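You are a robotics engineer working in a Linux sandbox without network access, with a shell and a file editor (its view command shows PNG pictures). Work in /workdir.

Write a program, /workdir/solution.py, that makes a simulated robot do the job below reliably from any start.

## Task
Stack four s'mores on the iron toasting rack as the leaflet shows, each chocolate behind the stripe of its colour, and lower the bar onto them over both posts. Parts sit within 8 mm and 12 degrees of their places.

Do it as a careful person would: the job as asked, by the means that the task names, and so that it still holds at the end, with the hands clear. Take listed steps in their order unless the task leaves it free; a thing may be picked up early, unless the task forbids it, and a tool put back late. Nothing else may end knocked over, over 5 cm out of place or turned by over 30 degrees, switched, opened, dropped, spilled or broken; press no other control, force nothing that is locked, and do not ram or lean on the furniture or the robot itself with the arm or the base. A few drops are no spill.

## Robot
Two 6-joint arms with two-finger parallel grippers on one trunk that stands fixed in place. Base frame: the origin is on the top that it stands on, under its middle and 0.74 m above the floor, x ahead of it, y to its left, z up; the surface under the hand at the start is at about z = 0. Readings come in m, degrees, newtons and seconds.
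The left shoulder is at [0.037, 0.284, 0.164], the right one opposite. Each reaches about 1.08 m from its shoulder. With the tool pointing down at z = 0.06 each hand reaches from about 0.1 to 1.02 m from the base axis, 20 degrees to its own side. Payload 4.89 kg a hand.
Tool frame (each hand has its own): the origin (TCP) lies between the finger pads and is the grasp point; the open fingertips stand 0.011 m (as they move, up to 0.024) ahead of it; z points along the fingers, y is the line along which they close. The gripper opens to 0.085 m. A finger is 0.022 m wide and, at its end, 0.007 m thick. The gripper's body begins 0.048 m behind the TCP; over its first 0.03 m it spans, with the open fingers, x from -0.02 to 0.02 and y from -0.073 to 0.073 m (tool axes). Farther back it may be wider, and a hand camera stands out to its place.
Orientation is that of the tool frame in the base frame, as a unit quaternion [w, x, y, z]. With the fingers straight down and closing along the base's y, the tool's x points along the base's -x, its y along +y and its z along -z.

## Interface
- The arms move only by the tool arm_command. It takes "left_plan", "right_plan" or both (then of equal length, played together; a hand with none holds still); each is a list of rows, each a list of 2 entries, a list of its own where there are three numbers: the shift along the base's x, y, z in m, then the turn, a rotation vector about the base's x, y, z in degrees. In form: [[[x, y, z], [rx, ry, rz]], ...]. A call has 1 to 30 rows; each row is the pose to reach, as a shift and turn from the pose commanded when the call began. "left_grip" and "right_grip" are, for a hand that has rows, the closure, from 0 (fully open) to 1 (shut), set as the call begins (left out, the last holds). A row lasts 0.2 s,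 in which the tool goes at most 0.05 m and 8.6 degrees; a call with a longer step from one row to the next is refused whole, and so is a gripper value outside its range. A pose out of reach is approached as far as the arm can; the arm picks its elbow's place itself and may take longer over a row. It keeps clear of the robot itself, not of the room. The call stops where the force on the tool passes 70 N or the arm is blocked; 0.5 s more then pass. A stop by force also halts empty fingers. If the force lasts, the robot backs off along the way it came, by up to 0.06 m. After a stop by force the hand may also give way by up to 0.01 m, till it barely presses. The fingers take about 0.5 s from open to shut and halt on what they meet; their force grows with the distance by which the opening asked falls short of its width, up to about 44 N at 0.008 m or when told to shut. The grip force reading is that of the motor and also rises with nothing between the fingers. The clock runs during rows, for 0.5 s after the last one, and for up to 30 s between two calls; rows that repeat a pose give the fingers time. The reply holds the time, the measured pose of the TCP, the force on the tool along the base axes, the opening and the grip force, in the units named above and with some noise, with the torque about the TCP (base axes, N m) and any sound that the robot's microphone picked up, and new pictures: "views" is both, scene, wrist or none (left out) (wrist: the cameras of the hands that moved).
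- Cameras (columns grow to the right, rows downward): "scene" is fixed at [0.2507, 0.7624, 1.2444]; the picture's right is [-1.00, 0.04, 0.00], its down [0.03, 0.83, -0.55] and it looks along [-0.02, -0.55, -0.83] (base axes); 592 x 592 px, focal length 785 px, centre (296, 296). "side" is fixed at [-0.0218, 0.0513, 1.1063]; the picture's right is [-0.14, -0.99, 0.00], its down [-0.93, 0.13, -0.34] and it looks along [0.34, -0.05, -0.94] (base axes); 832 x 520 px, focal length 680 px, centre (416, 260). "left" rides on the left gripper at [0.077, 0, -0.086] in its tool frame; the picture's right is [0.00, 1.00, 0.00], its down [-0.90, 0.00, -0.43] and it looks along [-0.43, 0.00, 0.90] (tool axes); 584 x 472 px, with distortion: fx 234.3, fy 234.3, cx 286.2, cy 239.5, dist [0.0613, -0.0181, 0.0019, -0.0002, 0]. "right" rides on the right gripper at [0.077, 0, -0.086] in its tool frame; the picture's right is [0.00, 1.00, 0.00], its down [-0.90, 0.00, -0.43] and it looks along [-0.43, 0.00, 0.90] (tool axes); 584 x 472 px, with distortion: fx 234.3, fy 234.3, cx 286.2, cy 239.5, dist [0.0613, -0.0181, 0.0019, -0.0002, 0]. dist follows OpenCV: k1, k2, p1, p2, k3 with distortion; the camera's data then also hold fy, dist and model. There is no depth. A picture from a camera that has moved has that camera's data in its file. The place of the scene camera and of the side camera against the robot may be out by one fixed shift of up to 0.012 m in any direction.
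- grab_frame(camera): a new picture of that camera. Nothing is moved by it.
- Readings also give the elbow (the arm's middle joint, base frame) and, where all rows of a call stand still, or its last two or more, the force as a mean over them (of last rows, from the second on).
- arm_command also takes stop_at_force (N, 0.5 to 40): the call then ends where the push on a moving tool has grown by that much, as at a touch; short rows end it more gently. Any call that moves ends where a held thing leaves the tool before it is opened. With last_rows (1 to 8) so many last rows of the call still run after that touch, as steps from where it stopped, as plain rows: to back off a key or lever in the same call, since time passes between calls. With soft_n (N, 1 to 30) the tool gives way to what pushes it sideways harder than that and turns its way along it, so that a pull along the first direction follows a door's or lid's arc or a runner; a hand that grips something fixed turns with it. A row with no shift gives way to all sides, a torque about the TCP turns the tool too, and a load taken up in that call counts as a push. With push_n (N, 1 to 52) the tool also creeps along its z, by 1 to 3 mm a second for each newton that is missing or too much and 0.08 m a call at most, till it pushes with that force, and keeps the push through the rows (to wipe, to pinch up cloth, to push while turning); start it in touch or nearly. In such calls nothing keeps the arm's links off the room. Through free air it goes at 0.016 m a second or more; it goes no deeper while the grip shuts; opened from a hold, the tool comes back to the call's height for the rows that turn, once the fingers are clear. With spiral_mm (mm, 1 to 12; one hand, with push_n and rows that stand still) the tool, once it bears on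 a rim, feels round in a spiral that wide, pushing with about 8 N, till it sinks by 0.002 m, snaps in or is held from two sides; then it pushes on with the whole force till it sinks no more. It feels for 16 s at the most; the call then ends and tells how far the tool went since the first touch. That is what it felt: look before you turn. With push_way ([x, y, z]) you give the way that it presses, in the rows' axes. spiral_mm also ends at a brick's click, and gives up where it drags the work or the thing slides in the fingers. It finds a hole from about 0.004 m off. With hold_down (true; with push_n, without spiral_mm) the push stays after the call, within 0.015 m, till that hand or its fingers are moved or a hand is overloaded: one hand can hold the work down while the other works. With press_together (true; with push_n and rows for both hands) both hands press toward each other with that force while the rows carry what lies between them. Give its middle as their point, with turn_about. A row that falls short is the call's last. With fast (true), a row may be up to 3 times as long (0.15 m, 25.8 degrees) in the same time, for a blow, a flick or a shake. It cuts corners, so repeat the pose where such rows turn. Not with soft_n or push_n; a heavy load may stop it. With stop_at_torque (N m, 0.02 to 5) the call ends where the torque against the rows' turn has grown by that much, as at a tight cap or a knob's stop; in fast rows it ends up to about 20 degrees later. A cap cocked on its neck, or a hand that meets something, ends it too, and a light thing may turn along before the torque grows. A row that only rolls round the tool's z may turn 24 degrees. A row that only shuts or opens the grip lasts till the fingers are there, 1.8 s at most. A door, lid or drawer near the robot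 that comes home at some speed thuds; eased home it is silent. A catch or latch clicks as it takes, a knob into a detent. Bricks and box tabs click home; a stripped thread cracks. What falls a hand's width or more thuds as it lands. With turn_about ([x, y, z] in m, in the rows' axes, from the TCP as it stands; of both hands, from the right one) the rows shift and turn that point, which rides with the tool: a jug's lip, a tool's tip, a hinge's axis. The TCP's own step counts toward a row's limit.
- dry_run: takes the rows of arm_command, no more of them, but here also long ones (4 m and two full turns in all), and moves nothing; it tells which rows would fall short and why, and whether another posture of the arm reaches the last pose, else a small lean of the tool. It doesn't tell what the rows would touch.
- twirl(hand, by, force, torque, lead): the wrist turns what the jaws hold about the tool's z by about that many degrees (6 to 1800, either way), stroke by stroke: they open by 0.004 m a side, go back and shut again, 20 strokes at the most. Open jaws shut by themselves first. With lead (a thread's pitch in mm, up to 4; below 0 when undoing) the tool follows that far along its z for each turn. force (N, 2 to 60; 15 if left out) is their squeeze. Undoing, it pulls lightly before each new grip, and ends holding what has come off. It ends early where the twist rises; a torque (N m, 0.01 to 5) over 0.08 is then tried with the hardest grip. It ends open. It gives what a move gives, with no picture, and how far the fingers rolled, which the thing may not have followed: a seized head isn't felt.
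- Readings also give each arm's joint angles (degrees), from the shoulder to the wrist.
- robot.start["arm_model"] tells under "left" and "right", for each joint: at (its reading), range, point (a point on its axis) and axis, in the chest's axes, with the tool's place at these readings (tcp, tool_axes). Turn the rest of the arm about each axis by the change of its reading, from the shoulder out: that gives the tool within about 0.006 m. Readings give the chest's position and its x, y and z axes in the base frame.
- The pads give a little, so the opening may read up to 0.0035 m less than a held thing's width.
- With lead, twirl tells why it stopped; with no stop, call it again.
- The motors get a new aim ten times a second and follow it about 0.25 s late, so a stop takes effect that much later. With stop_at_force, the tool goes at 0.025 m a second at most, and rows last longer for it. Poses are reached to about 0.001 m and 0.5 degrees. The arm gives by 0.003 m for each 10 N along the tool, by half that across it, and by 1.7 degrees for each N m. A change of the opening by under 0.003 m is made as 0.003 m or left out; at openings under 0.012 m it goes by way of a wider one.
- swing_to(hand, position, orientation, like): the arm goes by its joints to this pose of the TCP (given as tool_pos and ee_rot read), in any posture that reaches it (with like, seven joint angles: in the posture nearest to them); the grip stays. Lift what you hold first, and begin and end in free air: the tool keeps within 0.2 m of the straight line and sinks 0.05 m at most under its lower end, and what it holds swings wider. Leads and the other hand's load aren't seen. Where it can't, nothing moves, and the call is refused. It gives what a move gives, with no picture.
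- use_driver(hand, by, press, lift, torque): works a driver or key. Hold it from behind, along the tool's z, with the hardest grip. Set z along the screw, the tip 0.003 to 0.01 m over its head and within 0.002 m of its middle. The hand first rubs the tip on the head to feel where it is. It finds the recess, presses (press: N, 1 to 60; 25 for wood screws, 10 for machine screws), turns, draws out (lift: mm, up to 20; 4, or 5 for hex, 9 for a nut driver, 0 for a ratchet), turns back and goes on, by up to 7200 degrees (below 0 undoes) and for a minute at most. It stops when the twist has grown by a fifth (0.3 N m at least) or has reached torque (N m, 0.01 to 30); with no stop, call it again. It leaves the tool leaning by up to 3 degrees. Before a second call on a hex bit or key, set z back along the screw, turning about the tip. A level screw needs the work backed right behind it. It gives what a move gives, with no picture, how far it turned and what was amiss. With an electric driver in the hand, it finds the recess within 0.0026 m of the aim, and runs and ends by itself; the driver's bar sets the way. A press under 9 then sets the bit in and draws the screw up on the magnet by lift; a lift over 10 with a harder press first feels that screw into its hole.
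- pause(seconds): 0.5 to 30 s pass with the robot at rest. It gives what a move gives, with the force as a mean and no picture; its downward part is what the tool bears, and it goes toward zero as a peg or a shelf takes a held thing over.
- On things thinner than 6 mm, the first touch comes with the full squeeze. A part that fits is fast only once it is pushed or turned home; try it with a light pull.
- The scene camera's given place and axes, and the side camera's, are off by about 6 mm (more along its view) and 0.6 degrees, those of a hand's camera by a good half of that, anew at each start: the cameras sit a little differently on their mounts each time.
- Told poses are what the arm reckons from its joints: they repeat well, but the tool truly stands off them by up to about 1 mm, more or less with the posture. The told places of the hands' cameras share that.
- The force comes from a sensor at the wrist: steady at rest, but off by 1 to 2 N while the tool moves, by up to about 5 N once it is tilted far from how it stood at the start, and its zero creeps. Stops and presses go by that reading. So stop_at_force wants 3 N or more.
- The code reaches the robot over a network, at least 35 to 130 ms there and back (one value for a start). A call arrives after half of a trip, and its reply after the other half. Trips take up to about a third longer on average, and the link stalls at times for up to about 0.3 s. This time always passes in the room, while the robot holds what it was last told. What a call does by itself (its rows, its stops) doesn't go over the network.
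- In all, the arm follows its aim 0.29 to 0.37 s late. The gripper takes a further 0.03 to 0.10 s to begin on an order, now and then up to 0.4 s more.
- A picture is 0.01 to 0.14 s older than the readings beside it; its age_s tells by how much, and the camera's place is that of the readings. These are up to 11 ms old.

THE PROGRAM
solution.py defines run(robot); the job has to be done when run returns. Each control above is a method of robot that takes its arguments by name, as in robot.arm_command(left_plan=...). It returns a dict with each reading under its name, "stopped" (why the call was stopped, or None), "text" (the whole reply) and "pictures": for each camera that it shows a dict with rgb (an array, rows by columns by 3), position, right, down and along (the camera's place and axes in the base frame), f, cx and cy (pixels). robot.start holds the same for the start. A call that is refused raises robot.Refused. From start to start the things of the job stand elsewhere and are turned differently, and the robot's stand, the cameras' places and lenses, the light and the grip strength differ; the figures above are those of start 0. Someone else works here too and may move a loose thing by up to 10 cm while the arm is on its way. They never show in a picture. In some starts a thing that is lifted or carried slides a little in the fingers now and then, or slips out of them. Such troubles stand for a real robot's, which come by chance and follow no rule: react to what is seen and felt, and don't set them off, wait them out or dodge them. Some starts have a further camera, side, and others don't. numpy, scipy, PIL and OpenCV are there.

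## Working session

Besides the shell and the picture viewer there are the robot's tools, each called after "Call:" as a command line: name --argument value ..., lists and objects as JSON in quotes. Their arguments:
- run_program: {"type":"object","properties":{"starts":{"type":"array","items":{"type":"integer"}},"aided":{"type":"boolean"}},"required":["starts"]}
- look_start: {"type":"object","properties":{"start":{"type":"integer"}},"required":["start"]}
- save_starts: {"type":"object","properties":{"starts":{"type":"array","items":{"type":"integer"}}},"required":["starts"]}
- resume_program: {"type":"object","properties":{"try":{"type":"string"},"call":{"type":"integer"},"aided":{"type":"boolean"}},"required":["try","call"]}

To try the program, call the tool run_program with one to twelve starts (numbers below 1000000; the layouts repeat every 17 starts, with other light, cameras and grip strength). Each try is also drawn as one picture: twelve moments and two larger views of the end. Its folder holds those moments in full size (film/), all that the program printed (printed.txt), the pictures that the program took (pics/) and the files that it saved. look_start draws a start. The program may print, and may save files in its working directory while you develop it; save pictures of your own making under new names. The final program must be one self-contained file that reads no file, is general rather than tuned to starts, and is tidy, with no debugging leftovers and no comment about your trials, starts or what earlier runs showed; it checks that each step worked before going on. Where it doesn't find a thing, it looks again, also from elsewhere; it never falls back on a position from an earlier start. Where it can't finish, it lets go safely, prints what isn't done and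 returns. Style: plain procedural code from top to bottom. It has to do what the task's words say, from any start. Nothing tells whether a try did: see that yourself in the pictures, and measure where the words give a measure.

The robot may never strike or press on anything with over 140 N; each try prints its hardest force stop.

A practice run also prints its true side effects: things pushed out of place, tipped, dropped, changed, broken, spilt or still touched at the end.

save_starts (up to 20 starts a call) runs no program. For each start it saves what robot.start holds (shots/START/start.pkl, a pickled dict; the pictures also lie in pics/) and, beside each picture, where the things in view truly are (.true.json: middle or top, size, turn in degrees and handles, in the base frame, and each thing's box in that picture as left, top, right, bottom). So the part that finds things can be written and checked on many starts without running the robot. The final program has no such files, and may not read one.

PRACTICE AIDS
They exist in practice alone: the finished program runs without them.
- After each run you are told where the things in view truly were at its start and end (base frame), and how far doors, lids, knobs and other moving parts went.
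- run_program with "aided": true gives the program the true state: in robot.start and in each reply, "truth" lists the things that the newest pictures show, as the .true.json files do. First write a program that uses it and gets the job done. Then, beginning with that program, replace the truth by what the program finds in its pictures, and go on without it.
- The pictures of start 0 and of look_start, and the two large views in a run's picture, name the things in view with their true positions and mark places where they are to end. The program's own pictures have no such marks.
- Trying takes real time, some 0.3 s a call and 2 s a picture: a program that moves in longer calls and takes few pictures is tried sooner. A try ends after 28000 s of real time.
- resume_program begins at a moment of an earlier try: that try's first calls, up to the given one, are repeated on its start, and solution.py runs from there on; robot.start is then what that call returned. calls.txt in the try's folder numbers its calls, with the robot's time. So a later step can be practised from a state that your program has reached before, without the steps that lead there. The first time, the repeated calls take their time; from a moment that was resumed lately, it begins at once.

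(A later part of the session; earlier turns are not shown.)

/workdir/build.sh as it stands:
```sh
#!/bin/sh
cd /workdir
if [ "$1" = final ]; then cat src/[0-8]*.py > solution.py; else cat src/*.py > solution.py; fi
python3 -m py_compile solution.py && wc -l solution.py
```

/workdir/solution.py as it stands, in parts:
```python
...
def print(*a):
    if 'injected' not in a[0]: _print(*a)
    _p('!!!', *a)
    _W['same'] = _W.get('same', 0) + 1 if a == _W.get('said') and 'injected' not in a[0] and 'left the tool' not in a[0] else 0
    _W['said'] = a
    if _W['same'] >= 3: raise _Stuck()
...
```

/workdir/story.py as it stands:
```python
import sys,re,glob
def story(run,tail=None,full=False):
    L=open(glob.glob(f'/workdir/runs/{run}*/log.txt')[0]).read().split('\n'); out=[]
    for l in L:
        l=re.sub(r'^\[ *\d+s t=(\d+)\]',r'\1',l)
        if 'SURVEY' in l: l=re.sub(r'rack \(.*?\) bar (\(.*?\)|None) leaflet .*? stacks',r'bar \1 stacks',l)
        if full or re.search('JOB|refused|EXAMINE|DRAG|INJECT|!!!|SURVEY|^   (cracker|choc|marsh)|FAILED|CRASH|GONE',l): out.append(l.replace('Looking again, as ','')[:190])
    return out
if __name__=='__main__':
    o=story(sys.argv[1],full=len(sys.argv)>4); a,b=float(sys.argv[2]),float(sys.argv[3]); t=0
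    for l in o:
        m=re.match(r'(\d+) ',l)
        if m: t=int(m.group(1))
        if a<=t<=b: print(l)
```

```bash
cd /workdir && cat src/40_survey.py
```

```text
# ---------------------------------------------------------------- the survey

# Rounds of camera stations: x, z and lean of both hands, y of the left and of the right one.
ROUNDS = ([(0.44, 0.25, 0, 0.42, -0.15), (0.44, 0.25, 0, 0.15, -0.42),
           (0.335, 0.22, 25, 0.15, -0.42), (0.335, 0.22, 25, 0.42, -0.15)],
          [(0.33, 0.24, 25, 0.56, -0.02), (0.35, 0.2, 12, 0.28, -0.28), (0.33, 0.24, 25, 0.02, -0.56),
           (0.46, 0.3, -10, 0.0, -0.56), (0.46, 0.3, -10, 0.29, -0.29), (0.46, 0.3, -10, 0.56, 0.0)])
GROOVE_FREE = [(x, y, 0.0035) for x, y in product((-0.012, -0.008, 0.008, 0.012), repeat=2)]


def still_there(views, pose, kind, least=0.6, share=None):
    """A known thing's refined pose, or None where the views no longer show it there."""
    views = showing(views, pose, kind, share) if pose is not None else []
    if not views:
        return None
    score, fitted = best_fit(views, pose, kind, 0.015 * (kind in HEIGHT), (4, 3, 2))
    return fitted if gap(fitted, pose) < 0.004 and score > least else None


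def lock_on(view, rack):
    """The rack's pose as one view has it, whose camera may sit a centimetre off."""
    trials = [fit_pose([view], rack @ frame((x, y, 0)), SHAPES["rack"], (0.004, 0.004, 0.004, 0.5, 0.5, 1), (8, 5, 3))
              for x, y in product((-0.01, 0, 0.01), (-0.012, -0.006, 0, 0.006, 0.012))]
    return max(trials, key=lambda trial: likeness(view, trial, "rack"))


def calibrate(world, hand, views):
    """Finds how a hand's camera truly sits, from pictures of the rack taken with the hand turned three ways."""
    take_turn(world, hand)
    outward = world["rack"][:2, 3] - arm_foot(hand)[:2]
    spot = arm_foot(hand)[:2] + outward * max(1, 0.3 / np.linalg.norm(outward))
    near = [look_from(world, {hand: frame((spot[0] + ahead, spot[1], 0.16), pointing_down(yaw))})[0]
            for yaw, ahead in ((-90, 0.01), (0, 0.07), (90, 0.01))]
    used = near + showing([view for view in views if view["hand"] == hand], world["rack"], "rack", 0.45)
    sigma = np.array([0.004] * 3 + [0.5] * 3 + [0.006, 0.006, 1.5])
    stripes = np.array([(x, y, PLATE_TOP) for x in BAYS for y in (STRIPE_Y, -STRIPE_Y)])
    seen = [project(view, apply(lock_on(view, world["rack"]), stripes)) for view in near]

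    def scenes(d):
        rack = nudged(world["rack"], np.array([d[6], d[7], 0, 0, 0, d[8]]))
        return [(dict(view, pose=view["told"] @ frame(d[:3], turn(*d[3:6]))), rack, SHAPES["rack"]) for view in used]

    def misses(d):
        return np.concatenate([d / sigma] + [(project(view, apply(rack, stripes)) - pixels).ravel()
                                             for (view, rack, _), pixels in zip(scenes(d), seen)])

    d = fit(scenes, sigma, (5, 4, 3, 2, 2), least_squares(misses, 0 * sigma, x_scale=sigma, loss="soft_l1").x)
    if min(likeness(view, rack, "rack") for view, rack, _ in scenes(d)[:3]) < 0.72:
        raise Trouble("the rack is not where it was seen")
    world["mounts"][hand], world["rack"] = frame(d[:3], turn(*d[3:6])), scenes(d)[0][1]
    views += near
    for view in views:
        view["pose"] = view["told"] @ world["mounts"].get(view["hand"], frame())


def read_stripes(world, views):
    """Notes which bays take white chocolate: the two with the lighter stripes."""
    along = np.linspace(-0.014, 0.014, 8)
    shades = [brightness(views, world["rack"], [(x + t, STRIPE_Y, PLATE_TOP) for t in along]) for x in BAYS]
    if not np.sort(shades)[2] > 1.15 * np.sort(shades)[1] or np.isnan(shades).any():
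        raise Trouble("the colours of the stripes can't be told apart")
    world["white_bays"] = [shade > np.median(shades) for shade in shades]


def missing(world, kind):
    return 4 * LAYERS.count(kind) - [name for name, _ in food(world)].count(kind)


def any_missing(world):
    return any(missing(world, kind) for kind in HEIGHT)


def strayed(world, kind, pose):
    """Whether a part lies elsewhere than where one of its kind lay at first."""
    return not any(name == kind and gap(pose, spot) < 0.005 and abs(pose[2, 3] - spot[2, 3]) < 0.003
                   and abs(tilt_of(pose) - tilt_of(spot)) < 15 for name, spot in world["spots"])


def is_gone(views, pose, kind, hiding):
    """Whether the views show the place of a part without it."""
    views = clear_views(views, hiding, pose, kind, 0.4)
    return bool(views) and still_there(views, pose, kind, 0.5 if kind == "marshmallow" else 0.42, 0.4) is None


def recheck_loose(world, views):
    """Forgets the loose parts that a hand has failed with, and those that are gone."""
    world["loose"] = [thing for thing in world["loose"]
                      if not thing["doubted"] and not is_gone(views, thing["pose"], thing["kind"], food(world))]


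def top_is_gone(world, views, stack):
    """Whether the top of a stack is not seen, though no loose part lies on it."""
    kind, pose = stack[-1]["kind"], world["rack"] @ stack[-1]["seat"]
    return (not covered(raised(pose, HEIGHT[kind] / 2 + 0.003), kind, solid_points(lying(world["loose"])), -0.004)
            and is_gone(views, pose, kind, food(world) + lying([world["bar"]])))


def note_loose(world, kind, pose, views):
    if world["untouched"]:
        world["spots"].append((kind, pose))
    shade = brightness(clear_views(views, food(world), pose, kind), pose, GROOVE_FREE)
    world["loose"].append({"kind": kind, "pose": pose, "views": showing(views, pose, kind), "shade": shade,
                           "doubted": False})


def examine(world, kind, guess, views, known):
    """Looks closely at where a part may have strayed to, and gives its pose and the views of it."""
    near = look_around(world, guess[:3, 3])
    park(world, world["hand"])
    if len(near) < 2:
        near += sorted(showing(views, guess, kind), key=lambda view: gap(view["pose"], guess))[:3]
    pose = best_find(near, kind, [(1, view, guess) for view in near[:1]], known)
    if pose is None or quality(near, pose, kind) < 0.85:
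        pose = best_find(near, kind, guesses_near(near, kind, guess[:3, 3], known), known)
    return pose, near


def leads(world, views, kind, known):
    """Yields poses that a missing part may have: finds at three levels, then the best guesses, then odd places."""
    guessed = []
    for lift in (0, -0.015, 0.025):
        level = level_guesses(views, kind, lift, known)
        guessed += level
        yield from find(views, kind, level, known)
    if not world["untouched"]:
        yield from [pose for _, _, pose in best_first(guessed) if apart(pose, kind, known)][:1]
        fixed = [(name, world[name]) for name in ("boards", "leaflet") if world[name] is not None]
        yield from odd_places(views, kind, world["rack"], known + fixed + lying([world["bar"]]))


def plausible(world, pose, known):
    """Whether a part can lie there: in front of the wall and, as long as nothing was moved, on no other part."""
    back = 0.7 if world["leaflet"] is None else wall(world)[0, 3]
    piled = any(gap(pose, other) < 0.024 for _, other in known)
    return pose[0, 3] < back - 0.06 and not (piled and world["untouched"])


def find_food(world, views, settled):
    """Adds the parts that are neither known nor settled on the rack to the loose ones."""
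    known = settled + lying(world["loose"])
    for kind in [kind for kind in HEIGHT if missing(world, kind)]:
        for lead in leads(world, views, kind, known):
            if not plausible(world, lead, known):
                continue
            pose, near = (lead, views) if world["untouched"] else examine(world, kind, lead, views, known)
            if pose is not None:
                note_loose(world, kind, pose, near)
                known.append((kind, pose))
            if not missing(world, kind):
                break
    shades = sorted(thing["shade"] for thing in world["loose"] if thing["kind"] == "chocolate")
    if len(shades) == 4:
        world["white_above"] = np.sqrt(shades[1] * shades[2])


def account_for_food(world, views):
    """Finds every part. While one is missing, it may be what hides the chocolate or the cracker on a bay."""
    recheck_loose(world, views)
    while True:
        unseen = [stack for stack in world["stacks"] if stack and top_is_gone(world, views, stack)]
        settled = [(part["kind"], world["rack"] @ part["seat"]) for stack in world["stacks"] for part in stack
                   if not any(part is other[-1] for other in unseen)]
        find_food(world, views, settled)
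        firm = 2 * any_missing(world)
        if not [stack.pop() for stack in unseen if len(stack) > firm and top_is_gone(world, views, stack)]:
            return


def rough_rack(views):
    """The rack's pose from the one view that shows it best, or None."""
    score, view, guess = max(level_guesses(views, "rack"), key=lambda entry: entry[0], default=(0, None, None))
    return work_out([view], view, guess, "rack") if score > 1.2 else None


def find_again(views, pose, kind, hidden=()):
    """The pose of a thing that stands on the table, and that some things may partly hide; None if it isn't seen."""
    pose = still_there([masked(view, hidden) for view in views], pose, kind, 0.6, 0.15)
    return next(find(views, kind, level_guesses(views, kind)), None) if pose is None else pose


def find_bar(world, views):
    """Notes the pose of the bar, which may have come to lie on other things, and where it lay at first."""
    pose, guessed = still_there(views, world["bar"]["pose"], "bar", 0.6, 0.15), []
    for lift in (0, 0.012, 0.03, STACK_TOP):
        if pose is None or quality(views, pose, "bar") < 0.8:
            guessed += level_guesses(views, "bar", lift)
            pose = best_find(views, "bar", guessed, ())
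    if pose is not None and world["bar_home"] is None:
        world["bar_home"] = on_table(pose)
    world["bar"]["pose"] = pose


def survey(world):
    """Brings the knowledge of where things are up to date, looking from more places while any is missing."""
    views, rack = [], None
    dx, dy = 0.015 * turn(z=137 * world["surveys"])[:2, 0] * (world["surveys"] > 0)
    world["surveys"] += 1
    for stations in ROUNDS:
        for x, z, lean, *ys in stations:
            views += look_from(world, {hand: frame((x + dx, y + dy, z), pointing_down(0, lean))
                                       for hand, y in zip(SIDE, ys)})
        if len(world["mounts"]) < len(SIDE):
            world["rack"] = rough_rack(views)
            if world["rack"] is None:
                continue
            for hand in SIDE:
                calibrate(world, hand, views)
            park(world, "right")
        for kind in ("leaflet", "boards"):
            if world[kind] is None:
                world[kind] = find_again(views, None, kind)
        find_bar(world, views)
        rack = find_again(views, world["rack"], "rack", stacked(world))
        if rack is None:
            continue
        world["rack"] = rack
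        if world["white_bays"] is None:
            read_stripes(world, views)
        account_for_food(world, views)
        if not (world["leaflet"] is None or world["bar"]["pose"] is None or any_missing(world)):
            break
    if rack is None:
        raise Trouble("the rack is not to be seen")
    world["untouched"] = False
```

```bash
cd /workdir && cat src/50_stack.py
```

```text
# ---------------------------------------------------------------- planning a move

GRIP = {"cracker": 0.0535, "chocolate": 0.0375, "marshmallow": 0.029, "bar": 0.008}
PLAY = 0.012
LEANS = (0, 12, -12, 22, -22, 32, -32, 40, -40, 48, -48)
OFFSETS = {"cracker": (0, 0.016, -0.016), "chocolate": (0, 0.011, -0.011), "marshmallow": (0,)}
HOVER, LANE = 0.04, 0.08
FINGER_END = lattice((0, 0.0065, -0.004), (0.022, 0.013, 0.008), 0.0045)


def seat(bay, layer):
    """Where a part belongs, in the rack's frame."""
    below = sum(HEIGHT[kind] for kind in LAYERS[:layer])
    return frame((BAYS[bay], 0, PLATE_TOP + below + HEIGHT[LAYERS[layer]] / 2))


def suits(world, thing, bay):
    """Whether a part is the one that a bay needs next."""
    if LAYERS[len(world["stacks"][bay]):][:1] != (thing["kind"],):
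        return False
    if thing["kind"] != "chocolate":
        return True
    return world["white_above"] is not None and (thing["shade"] > world["white_above"]) == world["white_bays"][bay]


def twins(pose, kind):
    """The poses in which a part fills the same room; the fingers are to close along the y axis of one of them."""
    if kind != "marshmallow" or tilt_of(pose) < 1:
        step = {"marshmallow": 30, "bar": 180}.get(kind, 90)
        return [pose @ frame(rotation=turn(z=yaw)) for yaw in range(0, 360, step)]
    level = np.cross((0, 0, 1), pose[:3, 2])
    level /= np.linalg.norm(level)
    return [frame(pose[:3, 3], np.column_stack([np.cross(y, z), y, z]))
            for z in (pose[:3, 2], -pose[:3, 2]) for y in (level, -level)]


def hold(kind, lean, offset=0.0):
    """The tool's pose in the frame of the part that it holds. The fingertips end above the part's underside."""
    axes = pointing_down(0, lean)
    if kind == "marshmallow":
        tips = 0.005 * axes[:, 2]
    else:
        underside = 0.005 if kind == "bar" else -HEIGHT[kind] / 2
        tips = np.array([offset, 0, underside + 0.0005 + 0.011 * abs(axes[2, 0])])
    return frame(tips - tip_depth(WIDTH[kind]) * axes[:, 2], axes)


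def digging(world, tool, kind):
    """How deep the ends of the fingers would stand in the floor."""
    ends = FINGER_END + (0, WIDTH[kind] / 2, tip_depth(WIDTH[kind]))
    ends = apply(tool, np.vstack([ends, ends * (1, -1, 1)]))
    return max((floor_under(world, ends) - ends[:, 2]).max(), 0)


def blocked(world, tool):
    """Whether the fingers have met something where they would stand with this pose."""
    tips = (0, 0, 0.022)
    return any(np.linalg.norm(apply(tool, tips) - apply(pose, tips)) < 0.007 and abs(tool[:3, 1] @ pose[:3, 1]) > 0.97
               for pose in world["blocked"])


def burden(world, hand, tool, kind, points):
    """How awkward it is for a hand to grip or free a part at this pose; infinite where it can't."""
    lean = np.degrees(np.arccos(np.clip(-tool[2, 2], -1, 1)))
    cost = strain(hand, tool) + (lean / 15) ** 2 if lean < 63 else np.inf
    if cost == np.inf or refused(world, hand, tool) or blocked(world, tool):
        return np.inf
    room = clearance(tool, hand_boxes(WIDTH[kind], WIDTH[kind] + PLAY), points)
    depth = digging(world, tool, kind)
    return cost + 600 * max(0.007 - room, 0) + 2000 * depth if room > 0 and depth < 0.003 else np.inf


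def ways(world, kind, pose, points, offsets, crosswise=None):
    """For each hand and hold, the cost and the best twin of a pose. The fingers had best close along crosswise."""
    best, poses = {}, twins(pose, kind)
    points = points[np.linalg.norm(points - pose[:3, 3], axis=1) < 0.36]
    for hand, lean, offset in product(SIDE, LEANS, offsets):
        grip = hold(kind, lean, offset)
        costs = [burden(world, hand, twin @ grip, kind, points) + 100 * abs(offset)
                 + (0 if crosswise is None else 3 - 3 * abs(twin[:3, 1] @ crosswise)) for twin in poses]
        best[hand, lean, offset] = min(costs), poses[int(np.argmin(costs))]
    return best


def best_job(world, things, goals):
    """The job that takes one of the things to a goal (bay and pose) and leaves the easiest rest; or None."""
    kind = things[0]["kind"]
    offsets = OFFSETS[kind] if len(things) == 1 else (0,)
    around = [obstacles(world, thing) for thing in things]
    picks = [ways(world, kind, thing["pose"], points, offsets) for thing, points in zip(things, around)]
    jobs, costs = {}, np.full((len(things), len(goals)), 1000.0)
    for column, (bay, goal) in enumerate(goals):
        nearest = int(np.argmin([gap(thing["pose"], goal) for thing in things]))
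        places = ways(world, kind, goal, around[nearest], offsets, goal[:3, 1])
        for row, (thing, pick) in enumerate(zip(things, picks)):
            totals = {way: pick[way][0] + places[way][0] + 0.5 * (way[0] != world["hand"]) for way in pick}
            hand, *grip = way = min(totals, key=totals.get)
            suited = bay is None or suits(world, thing, bay)
            if totals[way] < np.inf and suited and not covered(goal, kind, around[row]):
                costs[row, column] = totals[way]
                jobs[row, column] = {"thing": thing, "hand": hand, "hold": hold(kind, *grip), "from": pick[way][1],
                                     "to": places[way][1], "bay": bay}
    return jobs.get(min(zip(*linear_sum_assignment(costs)), key=lambda cell: costs[cell], default=None))


def plan(world, things, layer):
    """A job that brings one of some like things to its bay or, failing that, to a free spot to be gripped anew."""
    kind = things[0]["kind"]
    bays = [(bay, world["rack"] @ seat(bay, layer)) for bay, stack in enumerate(world["stacks"])
            if len(stack) == layer and kind == LAYERS[layer]]
    job = best_job(world, things, bays)
    awkward = [thing for thing in things if strayed(world, kind, thing["pose"]) or tilt_of(thing["pose"]) > 1]
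    if job is None and awkward:
        spots = [(None, pose) for name, pose in world["spots"] if name == kind and tilt_of(pose) < 1]
        return best_job(world, awkward, spots)
    return job


def loaded_boxes(kind, grip):
    """The boxes of a hand with one more for the part that it holds."""
    points = apply(inverse(grip), SOLIDS[kind])
    return np.concatenate([hand_boxes(WIDTH[kind], WIDTH[kind]), [[points.min(0), points.max(0)]]])


def in_lane(rack, side, grip, tool):
    """A pose of the tool, shifted so that the part it holds passes the rack on one side."""
    x, y, _ = apply(inverse(rack) @ tool @ inverse(grip), (0, 0, 0))
    return shifted(tool, side * rack[:3, 1] * max(0, LANE - side * y) * np.clip((0.28 - abs(x)) / 0.07, 0, 1))


def delivery(world, job, start, goal):
    """A path that takes the held thing to just above a goal, by a lane beside the stacks once they are tall."""
    hand, thing, rack, end = job["hand"], job["thing"], world["rack"], goal @ job["hold"]
    boxes, points = loaded_boxes(thing["kind"], job["hold"]), obstacles(world, thing)
    x, y, _ = apply(inverse(rack) @ start @ inverse(job["hold"]), (0, 0, 0))
    sides = [np.copysign(1, y)] + [-np.copysign(1, y)] * int(abs(x) > POSTS[1])
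    tall = job["bay"] is not None and len(world["stacks"][job["bay"]]) > 1
    for side, height in product(sides, (0.014, 0.025, HOVER)) if tall else ():
        hover = raised(end, height)
        entry = shifted(hover, side * LANE * rack[:3, 1])
        way_in = [entry] + straight(entry, hover)
        if all(strain(hand, pose) < 4 and clearance(pose, boxes, points) > 0.005 for pose in way_in):
            path = route(world, hand, start, entry, boxes, thing, partial(in_lane, rack, side, job["hold"]))
            if path:
                return path + way_in
    return route(world, hand, start, raised(end, HOVER), boxes, thing)


def can_do(world, job):
    """Whether the arm has a way to the part and on to its place; a pose that it lacks is noted as refused."""
    hand, first, last = job["hand"], job["from"] @ job["hold"], job["to"] @ job["hold"]
    take_turn(world, hand)
    path = []
    for tool, leg in ((first, open_route(world, hand, raised(first, HOVER))),
                      (last, delivery(world, job, first, job["to"]))):
        if leg:
            path += thinned(leg) + [tool]
        if not leg or not passable(world, hand, path):
            world["refused"].append((hand, tool))
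            return False
    return True


# ---------------------------------------------------------------- taking and leaving things

def attempts(world, pose, within=0.005):
    """How often a hand has set out for a part at this place, or to draw one there."""
    return sum(np.linalg.norm(other[:3, 3] - pose[:3, 3]) < within for other in world["attempts"])


def soft_opening(world, hand, aim):
    """An opening near aim that the fingers reach in one go, tried in the air: a second step dents soft food."""
    asked = aim
    for _ in range(6):
        landed = set_fingers(world, hand, asked)
        set_fingers(world, hand, WIDTH["marshmallow"] + PLAY)
        if -0.0007 < landed - asked < -0.00015:
            break
        asked = landed + 0.0003 if landed < aim + 0.0008 else landed - 0.0007
    return asked


def reach_down(world, job, pose):
    """Lowers the open fingers round a thing."""
    kind, tool = job["thing"]["kind"], pose @ job["hold"]
    if lower(world, job["hand"], tool) > (0.008 if kind == "marshmallow" else 0.002):
        world["blocked"].append(tool)
        raise Trouble(f"the fingers met something beside the {kind}")


def close_on(world, job, pose, opening):
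    """Grips the thing at this pose, which the fingers bring to their middle, and notes how it is held."""
    hand, thing = job["hand"], job["thing"]
    set_fingers(world, hand, opening)
    tool = tool_pose(world, hand)
    job["hold"] = inverse(shifted(pose, tool[:3, 1] * ((tool[:3, 3] - pose[:3, 3]) @ tool[:3, 1]))) @ tool
    job["back"], thing["pose"], world["job"], world["blocked"] = tool, pose, job, []
    if world["now"][hand + "_grasp_force"] < (0.25 if thing["kind"] == "marshmallow" else 2):
        raise Trouble(f"the fingers missed the {thing['kind']}")


def see_in_hand(view, job):
    """The pose of the thing between the fingers, or None where it isn't seen there."""
    kind, expected = job["thing"]["kind"], view["tool"] @ inverse(job["hold"])
    firm, slid = (fit_pose([view], expected, SHAPES[kind], (0.003, 0.003, z, 0, 0, 0), (8, 5, 3, 2))
                  for z in (0, 0.003))
    as_firm, as_slid = likeness(view, firm, kind), likeness(view, slid, kind)
    if max(as_firm, as_slid) < 0.5:
        return None
    if kind == "marshmallow":
        # Squeezed, its outline tells its place less well than the grip does.
        return expected
    return slid if as_slid > as_firm + 0.12 else firm


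def holding(world, job):
    """Whether the thing is still between the fingers; a marshmallow gives too little force to go by."""
    force = world["now"][job["hand"] + "_grasp_force"]
    if job["thing"]["kind"] == "marshmallow":
        return force > 0.6 or see_in_hand(look(world, job["hand"]), job) is not None
    return force > 2


def carry(world, job, goal):
    """Takes the held thing to just above a pose and gives the view from there."""
    hand, thing = job["hand"], job["thing"]
    path = delivery(world, job, tool_pose(world, hand), goal)
    if not path:
        raise Trouble(f"there is no clear way for the {thing['kind']}")
    move(world, {hand: path})
    if not holding(world, job):
        raise Trouble(f"the {thing['kind']} has slipped out of the fingers")
    return look(world, hand)


def let_go(world, job):
    """Opens the fingers and draws the hand up, and out from under the thing where one finger is below it."""
    set_fingers(world, job["hand"], WIDTH[job["thing"]["kind"]] + PLAY)
    world["job"], tool = None, tool_pose(world, job["hand"])
    away = (0, 0, 1) - 1.5 * tool[2, 1] * tool[:3, 1]
    move(world, {job["hand"]: straight(tool, shifted(tool, HOVER * away), 0.01)})


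# ---------------------------------------------------------------- stacking

def see_rack(world, view, held=()):
    """The rack's pose in a view from above it."""
    view = masked(view, stacked(world) + list(held))
    rack = fit_pose([view], world["rack"], SHAPES["rack"], (0.0005, 0.0005, 0, 0, 0, 0.1), (4, 3, 2))
    if likeness(view, rack, "rack") < 0.55 or gap(rack, world["rack"]) > 0.003:
        raise Trouble("the rack has moved")
    return rack


def see_again(view, pose, kind, within, least=0.55):
    """A part's pose in a view from close by, where it is about where it should be."""
    if not showing([view], pose, kind, 0.2):
        return pose
    score, seen = best_fit([view], pose, kind, 2.2 * within * (kind in HEIGHT))
    if score < least or gap(seen, pose) > within:
        raise Trouble(f"the {kind} is not where it was")
    return seen


def pick_up(world, job):
    """Looks at a part from above and from between the fingers, grips it, and draws it from under what covers it."""
    hand, thing, kind = job["hand"], job["thing"], job["thing"]["kind"]
    others = food(world)
    world["attempts"].append(thing["pose"])
    thing["doubted"] = True
    travel(world, {hand: raised(job["from"] @ job["hold"], HOVER)}, WIDTH[kind] + PLAY)
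    opening = GRIP[kind]
    if kind == "marshmallow":
        opening = soft_opening(world, hand, opening - 0.0008 * min(attempts(world, thing["pose"]) - 1, 3))
    view = uncovered(look(world, hand), others, job["from"], kind)
    pose = see_again(view, job["from"], kind, 0.01)
    pose = settle(clear_views(thing["views"], others, pose, kind) + [view], job["from"], kind)
    pose = see_again(view, min(twins(pose, kind), key=lambda twin: np.abs(twin - job["from"]).sum()), kind, 0.005)
    reach_down(world, job, pose)
    view = uncovered(look(world, hand), others, pose, kind)
    close_on(world, job, see_again(view, pose, kind, 0.004, 0.45), opening)
    points = solid_points(tops(world))
    ways_out = np.vstack([disc((0, 0, length / 2), length, 16) for length in np.arange(0, 0.04, 0.004)])
    way_out = next((way for way in ways_out if not covered(shifted(thing["pose"], way), kind, points, 0.004)), None)
    if way_out is not None and way_out.any():
        move(world, {hand: straight(job["back"], shifted(job["back"], way_out), 0.003)})


def nearest_twin(goal, pose, kind):
    """The goal, turned about the vertical to that of its twins which is nearest to the pose."""
    off = wrap(yaw_of(pose) - yaw_of(goal))
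    return goal @ frame(rotation=turn(z=off if kind == "marshmallow" else 90 * round(off / 90)))


def set_down(world, job, layer):
    """Carries the held part to its goal, sets it down there and notes its pose as seen afterwards."""
    hand, thing, kind = job["hand"], job["thing"], job["thing"]["kind"]
    view = carry(world, job, job["to"])
    pose = see_in_hand(view, job)
    if pose is None:
        raise Trouble(f"the {kind} has slid in the fingers")
    goal = job["to"] if job["bay"] is None else see_rack(world, view, [(kind, pose)]) @ seat(job["bay"], layer)
    goal = nearest_twin(goal, pose, kind)
    slide = max((view["tool"] @ inverse(job["hold"]))[2, 3] - pose[2, 3], 0)
    if lower(world, hand, raised(goal, 0.0005) @ inverse(raised(pose, slide)) @ view["tool"]) > slide + 0.004:
        raise Trouble(f"the {kind} met something above its place")
    thing["pose"] = goal
    let_go(world, job)
    view = look(world, hand)
    thing.update(pose=see_again(view, goal, kind, 0.012), views=[view], doubted=False)


def accept(world, thing):
    """Counts a loose part as stacked if it sits well on a bay that needs it."""
    local = inverse(world["rack"]) @ thing["pose"]
    for bay, stack in enumerate(world["stacks"]):
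        if suits(world, thing, bay):
            goal = seat(bay, len(stack))
            if (gap(local, goal) < 0.005 and abs(local[2, 3] - goal[2, 3]) < 0.003 and tilt_of(local) < 1
                    and (thing["kind"] == "marshmallow" or abs(wrap(yaw_of(local), 90)) < 7)):
                stack.append({"kind": thing["kind"], "seat": local})
                world["loose"] = [other for other in world["loose"] if other is not thing]


def layers_done(world):
    return min(len(stack) for stack in world["stacks"])


def over_the_bays(world, thing):
    points = solid_points(lying([thing]))
    return any(covered(world["rack"] @ seat(bay, 0), "cracker", points) for bay in range(len(BAYS)))


def first_stray(world, layer):
    """The highest of the strayed parts that are due or lie in the way, or None."""
    strays = [thing for thing in world["loose"] if strayed(world, thing["kind"], thing["pose"])
              and (thing["kind"] == LAYERS[layer] or over_the_bays(world, thing)
                   or any(covered(other["pose"], other["kind"], solid_points(lying([thing])), -0.003)
                          for other in world["loose"] if other is not thing))]
    return max(strays, key=lambda thing: thing["pose"][2, 3], default=None)


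def next_job(world, things, layer):
    """The next job with one of these things that an arm can do, or None."""
    for _ in range(150):
        job = plan(world, things, layer) if things else None
        if job is None or can_do(world, job):
            return job
    return None


def roomier_pose(world, thing):
    """A new pose that a part can be drawn to with few bumps, and where it is easy to grip."""
    kind, pose, points, options = thing["kind"], thing["pose"], obstacles(world, thing), []
    points = points[np.linalg.norm(points - pose[:3, 3], axis=1) < 0.25]
    shifts = np.vstack([disc((0, 0, 0), length) for length in (0.02, 0.04, 0.07)])
    for shift, twist in product(shifts, (0, 22, -22, 45, -45)):
        end, cost = nudged(pose, np.array([*shift, 0, 0, twist])), 30 * np.linalg.norm(shift) + abs(twist) / 30
        for step in straight(pose, end, 0.005):
            body = apply(step, SOLIDS[kind])
            floor = floor_under(world, body)
            cost += 3 * (covered(step, kind, points, -0.001) or (floor - body[:, 2]).max() > 0.003)
        rest = frame((*end[:2, 3], floor.max() + HEIGHT[kind] / 2), turn(z=yaw_of(end)))
        cost += min(20, *(burden(world, hand, twin @ hold(kind, 0), kind, points)
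                          for hand, twin in product(SIDE, twins(rest, kind))))
        options.append((cost + 20 * attempts(world, end, 0.015), end))
    return min(options, key=lambda option: option[0])[1]


def drag(world, thing):
    """Presses the fingertips lightly on a part that can't be gripped, and draws it to where there is more room."""
    kind, pose, end = thing["kind"], thing["pose"], roomier_pose(world, thing)
    opening, points, options = WIDTH[kind] / 2 - 0.004, obstacles(world, thing), []
    world["attempts"].append(end)
    thing["doubted"] = True
    for hand, yaw, ahead in product(SIDE, range(0, 360, 30), (0, WIDTH[kind] / 4)):
        tips = pose[:3, 3] + (end - pose)[:3, 3] * ahead / gap(end, pose) + (0, 0, HEIGHT[kind] / 2)
        first = raised(frame(tips, pointing_down(yaw)), tip_depth(opening))
        tools = first, end @ inverse(pose) @ first
        cost = sum(strain(hand, tool) + 600 * max(0.007 - clearance(tool, hand_boxes(opening, opening), points), 0)
                   for tool in tools)
        options.append((cost + 100 * ahead, hand, tools))
    cost, hand, tools = min(options, key=lambda option: option[0])
    if cost == np.inf:
        raise Trouble(f"neither arm reaches the {kind}")
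    take_turn(world, hand)
    travel(world, {hand: raised(tools[0], HOVER)}, opening)
    touch = lower(world, hand, raised(tools[0], -0.004)) - 0.004
    first, last = (raised(tool, touch) for tool in tools)
    follow(world, {hand: [first] * 3 + straight(first, last, 0.004) + [last]}, push_n=4)
    lift(world, hand, HOVER)


def stack_layer(world):
    """Puts the next layer on all four bays. A strayed part goes first, and the table is surveyed again after it."""
    layer = layers_done(world)
    while layers_done(world) == layer:
        stray = first_stray(world, layer)
        things = [stray] if stray else [thing for thing in world["loose"] if thing["kind"] == LAYERS[layer]]
        job = None if stray and attempts(world, stray["pose"]) > 2 else next_job(world, things, layer)
        if job:
            pick_up(world, job)
            set_down(world, job, layer)
            accept(world, job["thing"])
        elif stray:
            drag(world, stray)
        else:
            world["blocked"].clear()
            raise Trouble(f"no {LAYERS[layer]} can be brought to the rack")
        if stray:
            return
```

```bash
cd /workdir && cat src/60_bar.py src/70_run.py
```

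```text
# ---------------------------------------------------------------- the bar

CAMERA_AT = np.array([0.077, 0, -0.086])
# Shifts along and across the rack at which the eyes are offered to the posts, one after the other.
OFFERS = ((0, 0), (0, 0.002), (0, -0.002), (0.002, 0), (-0.002, 0), (0.002, 0.002), (-0.002, -0.002),
          (0.002, -0.002), (-0.002, 0.002))


def overhead(pose, level, side):
    """The tool's pose with the camera straight above the rack or the bar, which lies across the picture."""
    axes = pointing_down(yaw_of(pose) + side)
    return frame(pose[:3, 3] + (0, 0, level + 0.21) - axes @ CAMERA_AT, axes)


def ends_off(pose, goal):
    """How far each end of the bar is from its goal, in the goal's axes."""
    return apply(inverse(goal) @ pose, ENDS) - ENDS


def lies_flat(world, pose):
    """Whether the bar lies upright on the bare table."""
    return np.allclose(pose, on_table(pose)) and not floor_under(world, apply(pose, np.linspace(*ENDS, 30))).any()


def plan_bar(world, goal):
    """The easiest way to take the bar to a pose. From its side, it is brought to where it tips upright."""
    bar, points, jobs = world["bar"], obstacles(world, world["bar"]), []
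    for twin, end, heel in product(twins(bar["pose"], "bar"), twins(goal, "bar"), (0, 12, -12)):
        start, roll = twin @ rolled(heel - roll_of(twin)), roll_of(twin)
        if abs(roll) > 50:
            end = raised(end @ rolled(-45 * np.sign(roll)), 0.008)
        for hand, lean, rise in product(SIDE, LEANS[:5], (0, 0.008)):
            grip = raised(hold("bar", lean), rise)
            cost = sum(burden(world, hand, pose @ grip, "bar", points) for pose in (start, end))
            cost += 400 * rise + abs(heel) / 3 + 10 * (start[:3, 0] @ end[:3, 0] < 0)
            jobs += [{"thing": bar, "hand": hand, "hold": grip, "from": start, "to": end, "bay": None, "side": side,
                      "roll": roll - heel,
                      "cost": cost + sum(strain(hand, overhead(pose, EYE_TOP, side)) for pose in (start, end))}
                     for side in (90, -90)]
    for job in sorted(jobs, key=lambda job: job["cost"]):
        if job["cost"] < np.inf and can_do(world, job):
            return job
    world["blocked"].clear()
    raise Trouble("neither arm can carry the bar")


def see_eyes(view, pose):
    """The bar's pose as its outline and the holes of its eyes tell it."""
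    seen = fit_pose([view], pose, SHAPES["bar"], (0.003, 0.003, 0, 0, 0, 1))
    if tilt_of(pose) < 45:
        seen = fit_pose([view], seen, SHAPES["eyes"], (0.002, 0.002, 0.001, 0, 0, 0.5), (3, 2, 2))
    if likeness(view, seen, "bar") < 0.5 or gap(seen, pose) > 0.005:
        raise Trouble("the bar is not where it was")
    return raised(seen, pose[2, 3] - seen[2, 3])


def pick_up_bar(world, job):
    """Grips the bar by its handle."""
    hand, nominal = job["hand"], job["hold"]
    view, = look_from(world, {hand: overhead(job["from"], EYE_TOP, job["side"])})
    seen = see_eyes(view, job["from"] @ rolled(job["roll"]))
    pose = seen @ rolled(-job["roll"])
    travel(world, {hand: raised(pose @ nominal, HOVER)}, WIDTH["bar"] + PLAY + 0.008 * (abs(job["roll"]) > 8))
    see_again(look(world, hand), seen, "bar", 0.004)
    reach_down(world, job, pose)
    see_again(look(world, hand), seen, "bar", 0.004, 0.45)
    close_on(world, job, pose, GRIP["bar"])
    # The flat pads square the handle up, so of its turns in the hand only that about the closing line is left.
    pitch = turn_of(job["hold"][:3, :3] @ nominal[:3, :3].T)[1]
    job["hold"] = frame(job["hold"][:3, 3] * (1, 0, 1), turn(y=pitch) @ nominal[:3, :3])


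def bar_off(world, job, goal):
    return ends_off(tool_pose(world, job["hand"]) @ inverse(job["hold"]), goal)


def thread(world, job, rack):
    """Feels both eyes onto the posts. An eye that lands on a tip stops the hand or tilts it."""
    hand = job["hand"]
    for shift in OFFERS:
        above = raised(rack @ frame((*shift, 0)), POST_TOP + 0.006)
        if lower(world, hand, above @ job["hold"]) > 0.003:
            raise Trouble("the bar met something above the posts")
        for _ in range(6):
            if np.abs(bar_off(world, job, above)[:, :2]).max() > 0.0007:
                follow(world, {hand: [above @ job["hold"]] * 2})
        lower(world, hand, raised(tool_pose(world, hand), -0.016))
        if bar_off(world, job, rack)[:, 2].max() < POST_TOP - 0.007:
            return
        lift(world, hand, 0.016)
    raise Trouble("the eyes do not go over the posts")


def put_bar_on(world):
    """Lowers the bar over both posts onto the s'mores."""
    job = plan_bar(world, raised(world["rack"], STACK_TOP))
    hand = job["hand"]
    view, = look_from(world, {hand: overhead(job["to"], POST_TOP - STACK_TOP, job["side"])})
    rack = max(twins(see_rack(world, view), "bar"), key=lambda twin: twin[:3, 0] @ job["to"][:3, 0])
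    pick_up_bar(world, job)
    view = carry(world, job, raised(rack, STACK_TOP))
    see_rack(world, view, [("bar", view["tool"] @ inverse(job["hold"]))])
    thread(world, job, rack)
    tool = tool_pose(world, hand)
    lower(world, hand, raised(tool, STACK_TOP - bar_off(world, job, rack)[:, 2].mean()))
    world["bar"]["pose"] = raised(rack, STACK_TOP)
    let_go(world, job)


def put_bar_aside(world):
    """Lays the bar where it lay at first, and lets go once it touches the table."""
    job = plan_bar(world, world["bar_home"])
    pick_up_bar(world, job)
    lift(world, job["hand"], 0.03)
    carry(world, job, job["to"])
    lower(world, job["hand"], raised(job["to"], -0.008) @ job["hold"])
    world["bar"]["pose"] = world["bar_home"]
    let_go(world, job)


def bar_is_on(world):
    """Whether, seen from above, the bar rests on the four s'mores with a post through each eye."""
    hand, tool = min(((hand, overhead(world["rack"], POST_TOP, side)) for hand, side in product(SIDE, (90, -90))),
                     key=lambda way: strain(*way) + (way[0] != world["hand"]))
    take_turn(world, hand)
    view, = look_from(world, {hand: tool})
    goal = raised(see_rack(world, view), STACK_TOP)
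    pose = fit_pose([view], goal, SHAPES["bar"], (0.003, 0.003, 0.003, 0, 0.5, 1))
    return (likeness(view, pose, "bar") > 0.55 and (np.abs(ends_off(pose, goal)) < (0.003, 0.003, 0.005)).all()
            and not [stack.pop() for stack in world["stacks"] if top_is_gone(world, [view], stack)])


# ---------------------------------------------------------------- the job

def clear_hands(world):
    """Puts back what a hand still holds, and takes both hands out of the way."""
    job = world["job"]
    if job and holding(world, job):
        hand, thing = job["hand"], job["thing"]
        path = route(world, hand, tool_pose(world, hand), raised(job["back"], HOVER),
                     loaded_boxes(thing["kind"], job["hold"]), thing)
        if path and gap(tool_pose(world, hand), job["back"]) > 0.003:
            follow(world, {hand: path})
        lower(world, hand, job["back"])
    if job:
        let_go(world, job)
    for hand in sorted(SIDE, key=lambda hand: hand != world["hand"]):
        park(world, hand)


def next_stage(world):
    """Surveys the table and does the stage that is due; tells whether the job is done."""
    survey(world)
    for thing in sorted(world["loose"], key=lambda thing: thing["pose"][2, 3]):
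        accept(world, thing)
    complete = layers_done(world) == len(LAYERS)
    bar, on_rack = world["bar"]["pose"], over_the_bays(world, world["bar"])
    if complete and on_rack and bar_is_on(world):
        return True
    # A bar that has fallen has to be laid flat before it is used, and it may hide a part that is missing.
    if on_rack or bar is not None and not lies_flat(world, bar) and (complete or any_missing(world)):
        put_bar_aside(world)
        return False
    if not complete:
        stack_layer(world)
        return False
    if bar is None:
        raise Trouble("the bar is not to be seen")
    put_bar_on(world)
    return bar_is_on(world)


def run(robot):
    world = {"robot": robot, "now": dict(robot.start), "mounts": {}, "hand": "left", "job": None,
             "surveys": 0, "untouched": True, "refused": [], "blocked": [], "attempts": [], "spots": [],
             "rack": None, "leaflet": None, "boards": None, "bar": {"kind": "bar", "pose": None}, "bar_home": None,
             "loose": [], "stacks": [[] for _ in BAYS], "white_bays": None, "white_above": None}
    done, setbacks = False, (Trouble, robot.Refused, ValueError, cv2.error)
    for hand in SIDE:
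        rise(world, hand)
    for _ in range(50):
        try:
            done = done or next_stage(world)
        except setbacks as trouble:
            print(f"Looking again, as {trouble}.")
        try:
            clear_hands(world)
            if done:
                print("The four s'mores are stacked and the bar is on them.")
                return
        except setbacks as trouble:
            print(f"The hands are not clear yet, as {trouble}.")
    print(f"Not done: the bays hold {[len(stack) for stack in world['stacks']]} of {len(LAYERS)} parts each, "
          f"and the bar is {'' if done else 'not '}on.")
```

```bash
cd /workdir && python3 story.py 045_start183 330 420 f | cut -c1-220 | head -50; grep -A2 SHORT runs/045_start183/log.txt | cut -c1-500
cat > /tmp/a.py <<'E'
import glob, cv2, numpy as np
ims=[]
for r in sorted(glob.glob('/workdir/runs/045_start*')):
    p=sorted(glob.glob(r+'/pics/*.png')+glob.glob(r+'/pics/*.jpg'))[-1]
    im=cv2.imread(p)[75:195,50:530].copy()
    cv2.putText(im,r[-3:],(2,14),0,0.5,(0,0,255),1)
    ims.append(cv2.resize(im,None,fx=1.5,fy=1.5))
rows=[np.hstack(ims[i:i+2]) for i in range(0,len(ims),2)]
cv2.imwrite('/workdir/v/a.png',np.vstack(rows))
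E
python3 - < /tmp/a.py
```

```text
333   lowered: left -0.4  off [ 0.8 -0.  -0.4] F [0.0, 0.6, 0.6] T [-0.09, 0.01, 0.03]
333   see 44 [0.  0.1 0. ] yaw -0.1 like 0.88 
335   gripped 53.5 0.0563 5.7 F [-0.2, 0.6, 1.2]
335   carry rows 21 hover 40 top 100
340   in hand 45 [-0.6  0.3  0. ] tilt 0.1 like 0.81 grip 5.3 
340   rack [-0.8  0.7  0. ] -0.19 like 0.83
346   lowered: left 0.1  off [ 0.4 -0.6  0.1] F [-0.2, 0.4, -0.7] T [-0.05, -0.03, 0.03]
350   see 46 [ 0.3 -0.3  0. ] yaw 0.2 like 0.83 
350 JOB left cracker (342.8,-362.4,18.2 yaw 0.4 tilt 0) -> bay 3 (228.6,-131.0,9.2 yaw -78.1 tilt 0) lean 0 hold [-0.  0. 17.]
356   see 47 [-1.3 -0.4  0. ] yaw -0.5 like 0.87 
356   see 47 [-1.2 -0.2  0. ] yaw -0.3 like 0.87 
362   lowered: left 0.0  off [-0.1  0.1  0. ] F [-0.2, -0.3, -1.0] T [0.04, -0.04, 0.02]
362   see 48 [-0.2  0.3  0. ] yaw 0.1 like 0.85 
364   gripped 53.5 0.056 5.1 F [-0.2, -0.2, -0.7]
364   carry rows 24 hover 40 top 125
364   SHORT out of reach, approached as far as the arm can: row 10 (row 10: the arm would meet the other arm; short by 0.011 m and 3.0 degrees)
right_tool_pos: [0.36, -0.4998, 0.5498]
right_ee_rot: [0.001, -0.003
367 !!! the left arm fell short.
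375   lowered: left -0.2  off [ 0.  -0.1 -0.2] F [-0.3, 0.4, 0.0] T [-0.08, -0.04, 0.03]
[ 790s t=364]   SHORT out of reach, approached as far as the arm can: row 10 (row 10: the arm would meet the other arm; short by 0.011 m and 3.0 degrees)
right_tool_pos: [0.36, -0.4998, 0.5498]
right_ee_rot: [0.001, -0.003
```

View /workdir/v/a.png

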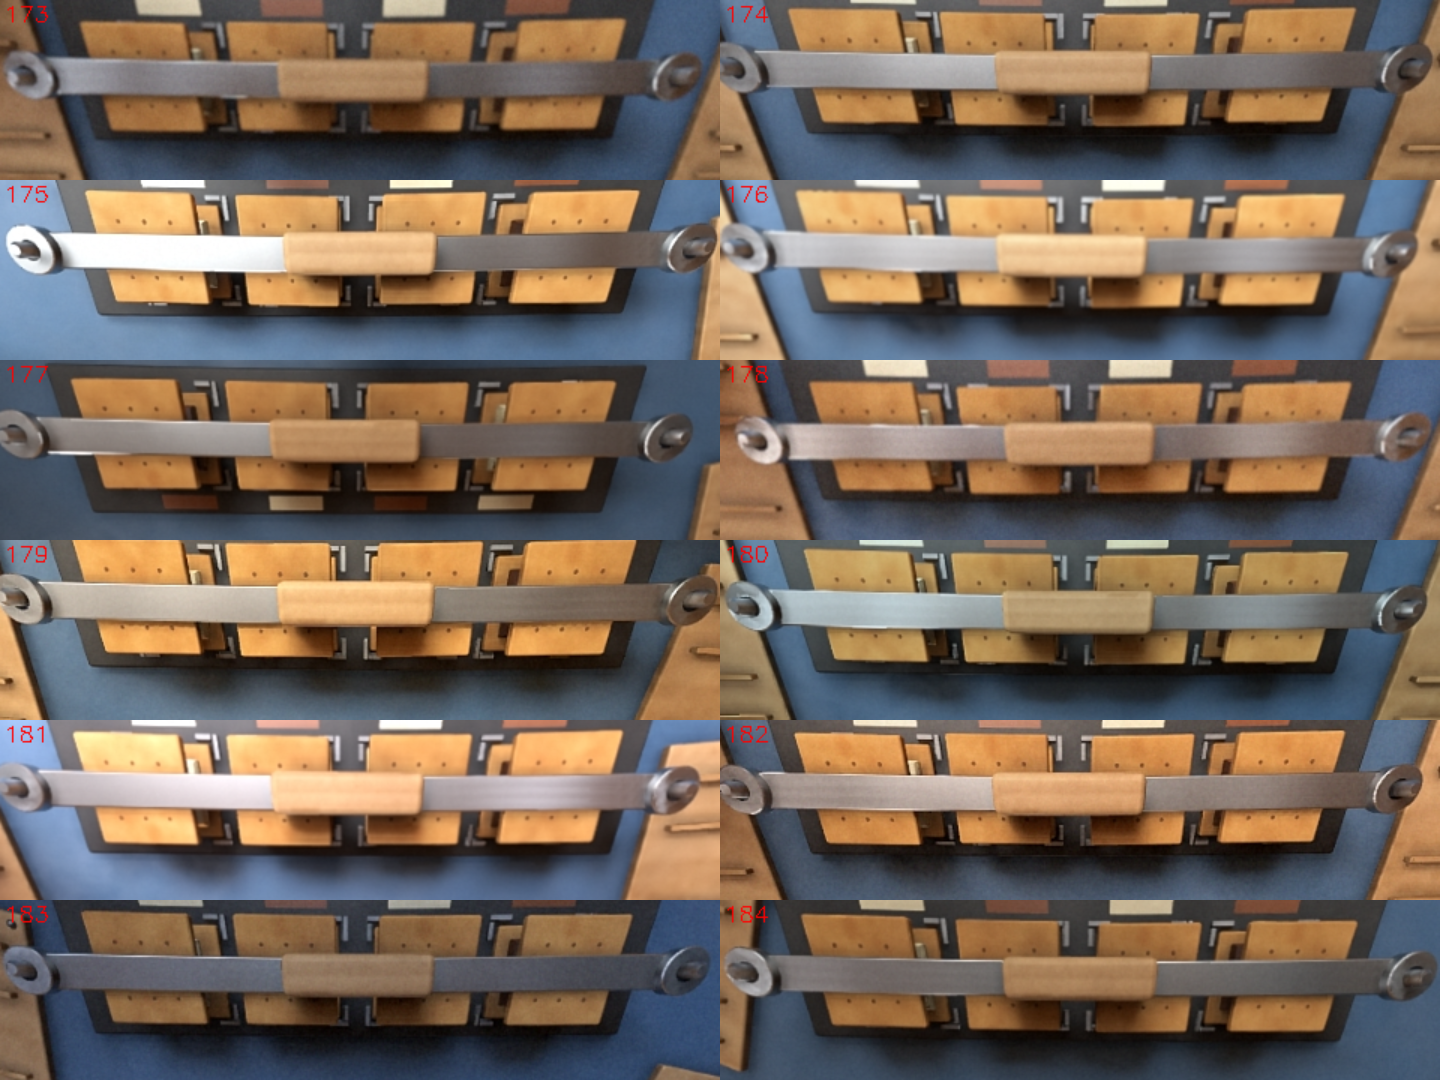

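```bash
cd /workdir && cp -r src src_bak7 && ./build.sh final && sed -n 283,348p src/20_search.py && cat > /tmp/a.py <<'E'
import ast,re
s=open('/workdir/solution.py').read(); t=ast.parse(s)
defs=[n.name for n in t.body if isinstance(n,(ast.FunctionDef,ast.ClassDef))]
for n in t.body:
    if isinstance(n,ast.Assign):
        defs+=[x.id for tt in n.targets for x in ast.walk(tt) if isinstance(x,ast.Name)]
    if isinstance(n,(ast.Import,ast.ImportFrom)): defs+=[a.asname or a.name for a in n.names]
used=[x.id for x in ast.walk(t) if isinstance(x,ast.Name) and isinstance(x.ctx,ast.Load)]
print('unused',[d for d in defs if d not in used]); print('dups',[d for d in set(defs) if defs.count(d)>1])
import builtins
for f in t.body:
    if isinstance(f,ast.FunctionDef):
        st={x.id for x in ast.walk(f) if isinstance(x,ast.Name) and isinstance(x.ctx,ast.Store)}|{x.arg for x in ast.walk(f) if isinstance(x,ast.arg)}|{x.name for x in ast.walk(f) if isinstance(x,(ast.FunctionDef,ast.ExceptHandler))}
        ld={x.id for x in ast.walk(f) if isinstance(x,ast.Name) and isinstance(x.ctx,ast.Load)}
        u=st-ld-{'_',f.name,None}
        if u: print(f.name,'unused local',u)
        m=ld-st-set(defs)-set(dir(builtins))
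        if m: print(f.name,'undefined',m)
        sh=(st-{f.name})&set(defs)
        if sh: print(f.name,'shadows',sh)
print(max(map(len,s.split('\n'))))
print([l for l in s.split('\n') if re.search(r'open\(|truth|debug|pickle|TODO|start \d|trial |log\(',l)])
print([l.strip() for l in s.split('\n') if '#' in l])
E
python3 - < /tmp/a.py
```

```text
1782 solution.py
        sigma = (0.01, 0.01, 0.01, 3, 3, 3) if guess[2, 3] > 0 else (0.01, 0.01, 0, 0, 0, 3)
        pose = fit_pose(views, guess, shape, sigma, (12, 8, 5, 3, 2))
        return settle_bar(views, pose) if kind == "bar" else pose
    ray = (guess[:3, 3] - eye) / (guess[2, 3] - eye[2])
    on_ray = [shifted(guess, ray * lift) for lift in np.arange(-0.015, 0.025, 0.0075)]
    pose = max(on_ray, key=lambda trial: sum(match(find_edges(other, trial, shape, 3)) for other in views))
    pose = fit_pose(views, pose, shape, (0.005, 0.005, 0.005, 0, 0, 8), (5, 3))
    starts = [pose] + [guess] * int(tilt_of(guess) > 1)
    starts += [frame(pose[:3, 3], turn(z=yaw) @ turn(y=90)) for yaw in (0, 45, 90, 135) if kind == "marshmallow"]
    tried = [fit_pose(views, start, shape, (0.004, 0.004, 0.004, 20, 20, 20), (4, 3)) for start in starts]
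    return settle(views, max(tried, key=lambda trial: sum(likeness(other, trial, kind) for other in views)), kind)


def credible(views, pose, kind):
    """Whether a fit is a thing of this kind. Many things look a little like a marshmallow on its side."""
    lowest = apply(pose, SHAPES[kind][0][0])[:, 2].min()
    on_its_side = kind == "marshmallow" and tilt_of(pose) > 60
    least = (0.81 if on_its_side else 0.64) + 0.08 * (len(views) == 1)
    if kind == "marshmallow":
        proof = np.mean(sorted(likeness(view, pose, kind) * stands_out(view, pose) for view in views)[-2:])
    else:
        proof = max(likeness(view, pose, kind) * (kind == "bar" or facing(view, pose)) for view in views)
    return (pose[2, 3] > -0.001 and not (on_its_side and lowest < -0.002)
            and min(proof, quality(views, pose, kind)) > least)


def apart(pose, kind, bodies):
    """Whether a find lies beside or upon some things, and so is none of them."""
    return all(gap(pose, other) > 0.024 or pose[2, 3] - other[2, 3] > (0.02 if name == kind == "marshmallow" else 0.005)
               for name, other in bodies)


def find(views, kind, guessed, known=()):
    """Yields the poses that the guesses lead to, apart from the known things; their list may grow meanwhile."""
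    tried = []
    for _, view, guess in best_first(guessed):
        if any(gap(guess, other) < 0.008 and guess[:3, 2] @ other[:3, 2] > 0.95 for other in tried):
            continue
        tried.append(guess)
        others = clear_views(views, known, guess, kind)
        if others:
            pose = work_out(others, view, guess, kind)
            if apart(pose, kind, known) and credible(others, pose, kind):
                yield pose


def best_find(views, kind, guessed, known):
    """The find that fits all views best, or None; one that fits well ends the search."""
    best, best_pose = 0, None
    for pose in islice(find(views, kind, guessed, known), 6):
        score = np.mean([likeness(view, pose, kind) for view in clear_views(views, known, pose, kind, 0.3)])
        if score > best:
            best, best_pose = score, pose
        if best > 0.8:
            break
    return best_pose


def odd_places(views, kind, rack, known):
    """Places round the rack that have the tint of a part, and that no known thing accounts for."""
    grid = grid_of(0.26, 0.004)
    points = apply(rack, grid + (0, 0, 0.02))
    score = cv2.blur(tinted([masked(view, known) for view in views], points, kind), (7, 7))
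    return [frame(points[cell]) for cell in best_places(score, grid, 0.025, 0.1, 3)]


unused []
dups []
outline shadows {'run'}
best_places shadows {'apart'}
round_score shadows {'sweep'}
level_guesses shadows {'lift'}
guesses_near shadows {'lift'}
work_out shadows {'lift'}
leads shadows {'lift'}
find_bar shadows {'lift'}
plan_bar shadows {'rise'}
120
['    grey = sign * np.log(colours.mean(2) + 10)']
['# ---------------------------------------------------------------- the things (sizes in m)', '# Slabs as x, y, length, width and top. The boards that the food lies on are screwed to the table as a group.', '# A shape is a list of convex bodies: corners, contrast of the inside, spacing of the points on the outline.', '# The rack and the bar have their origin on their underside, the food in its middle.', '# ---------------------------------------------------------------- poses', '# ---------------------------------------------------------------- pictures', '# ---------------------------------------------------------------- finding things', "# Level of a thing's pattern, level of its origin, size of a cell, least score, most guesses in a picture.", '# ---------------------------------------------------------------- room for the arms and hands', '# Points on the things, for keeping the hand clear of them.', '# ---------------------------------------------------------------- moving', '# ---------------------------------------------------------------- the survey', '# Rounds of camera stations: x, z and lean of both hands, y of the left and of the right one.', '# ---------------------------------------------------------------- planning a move', '# ---------------------------------------------------------------- taking and leaving things', '# Squeezed, its outline tells its place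 less well than the grip does.', '# ---------------------------------------------------------------- stacking', '# ---------------------------------------------------------------- the bar', '# Shifts along and across the rack at which the eyes are offered to the posts, one after the other.', '# The flat pads square the handle up, so of its turns in the hand only that about the closing line is left.', '# ---------------------------------------------------------------- the job', '# A bar that has fallen has to be laid flat before it is used, and it may hide a part that is missing.']
```

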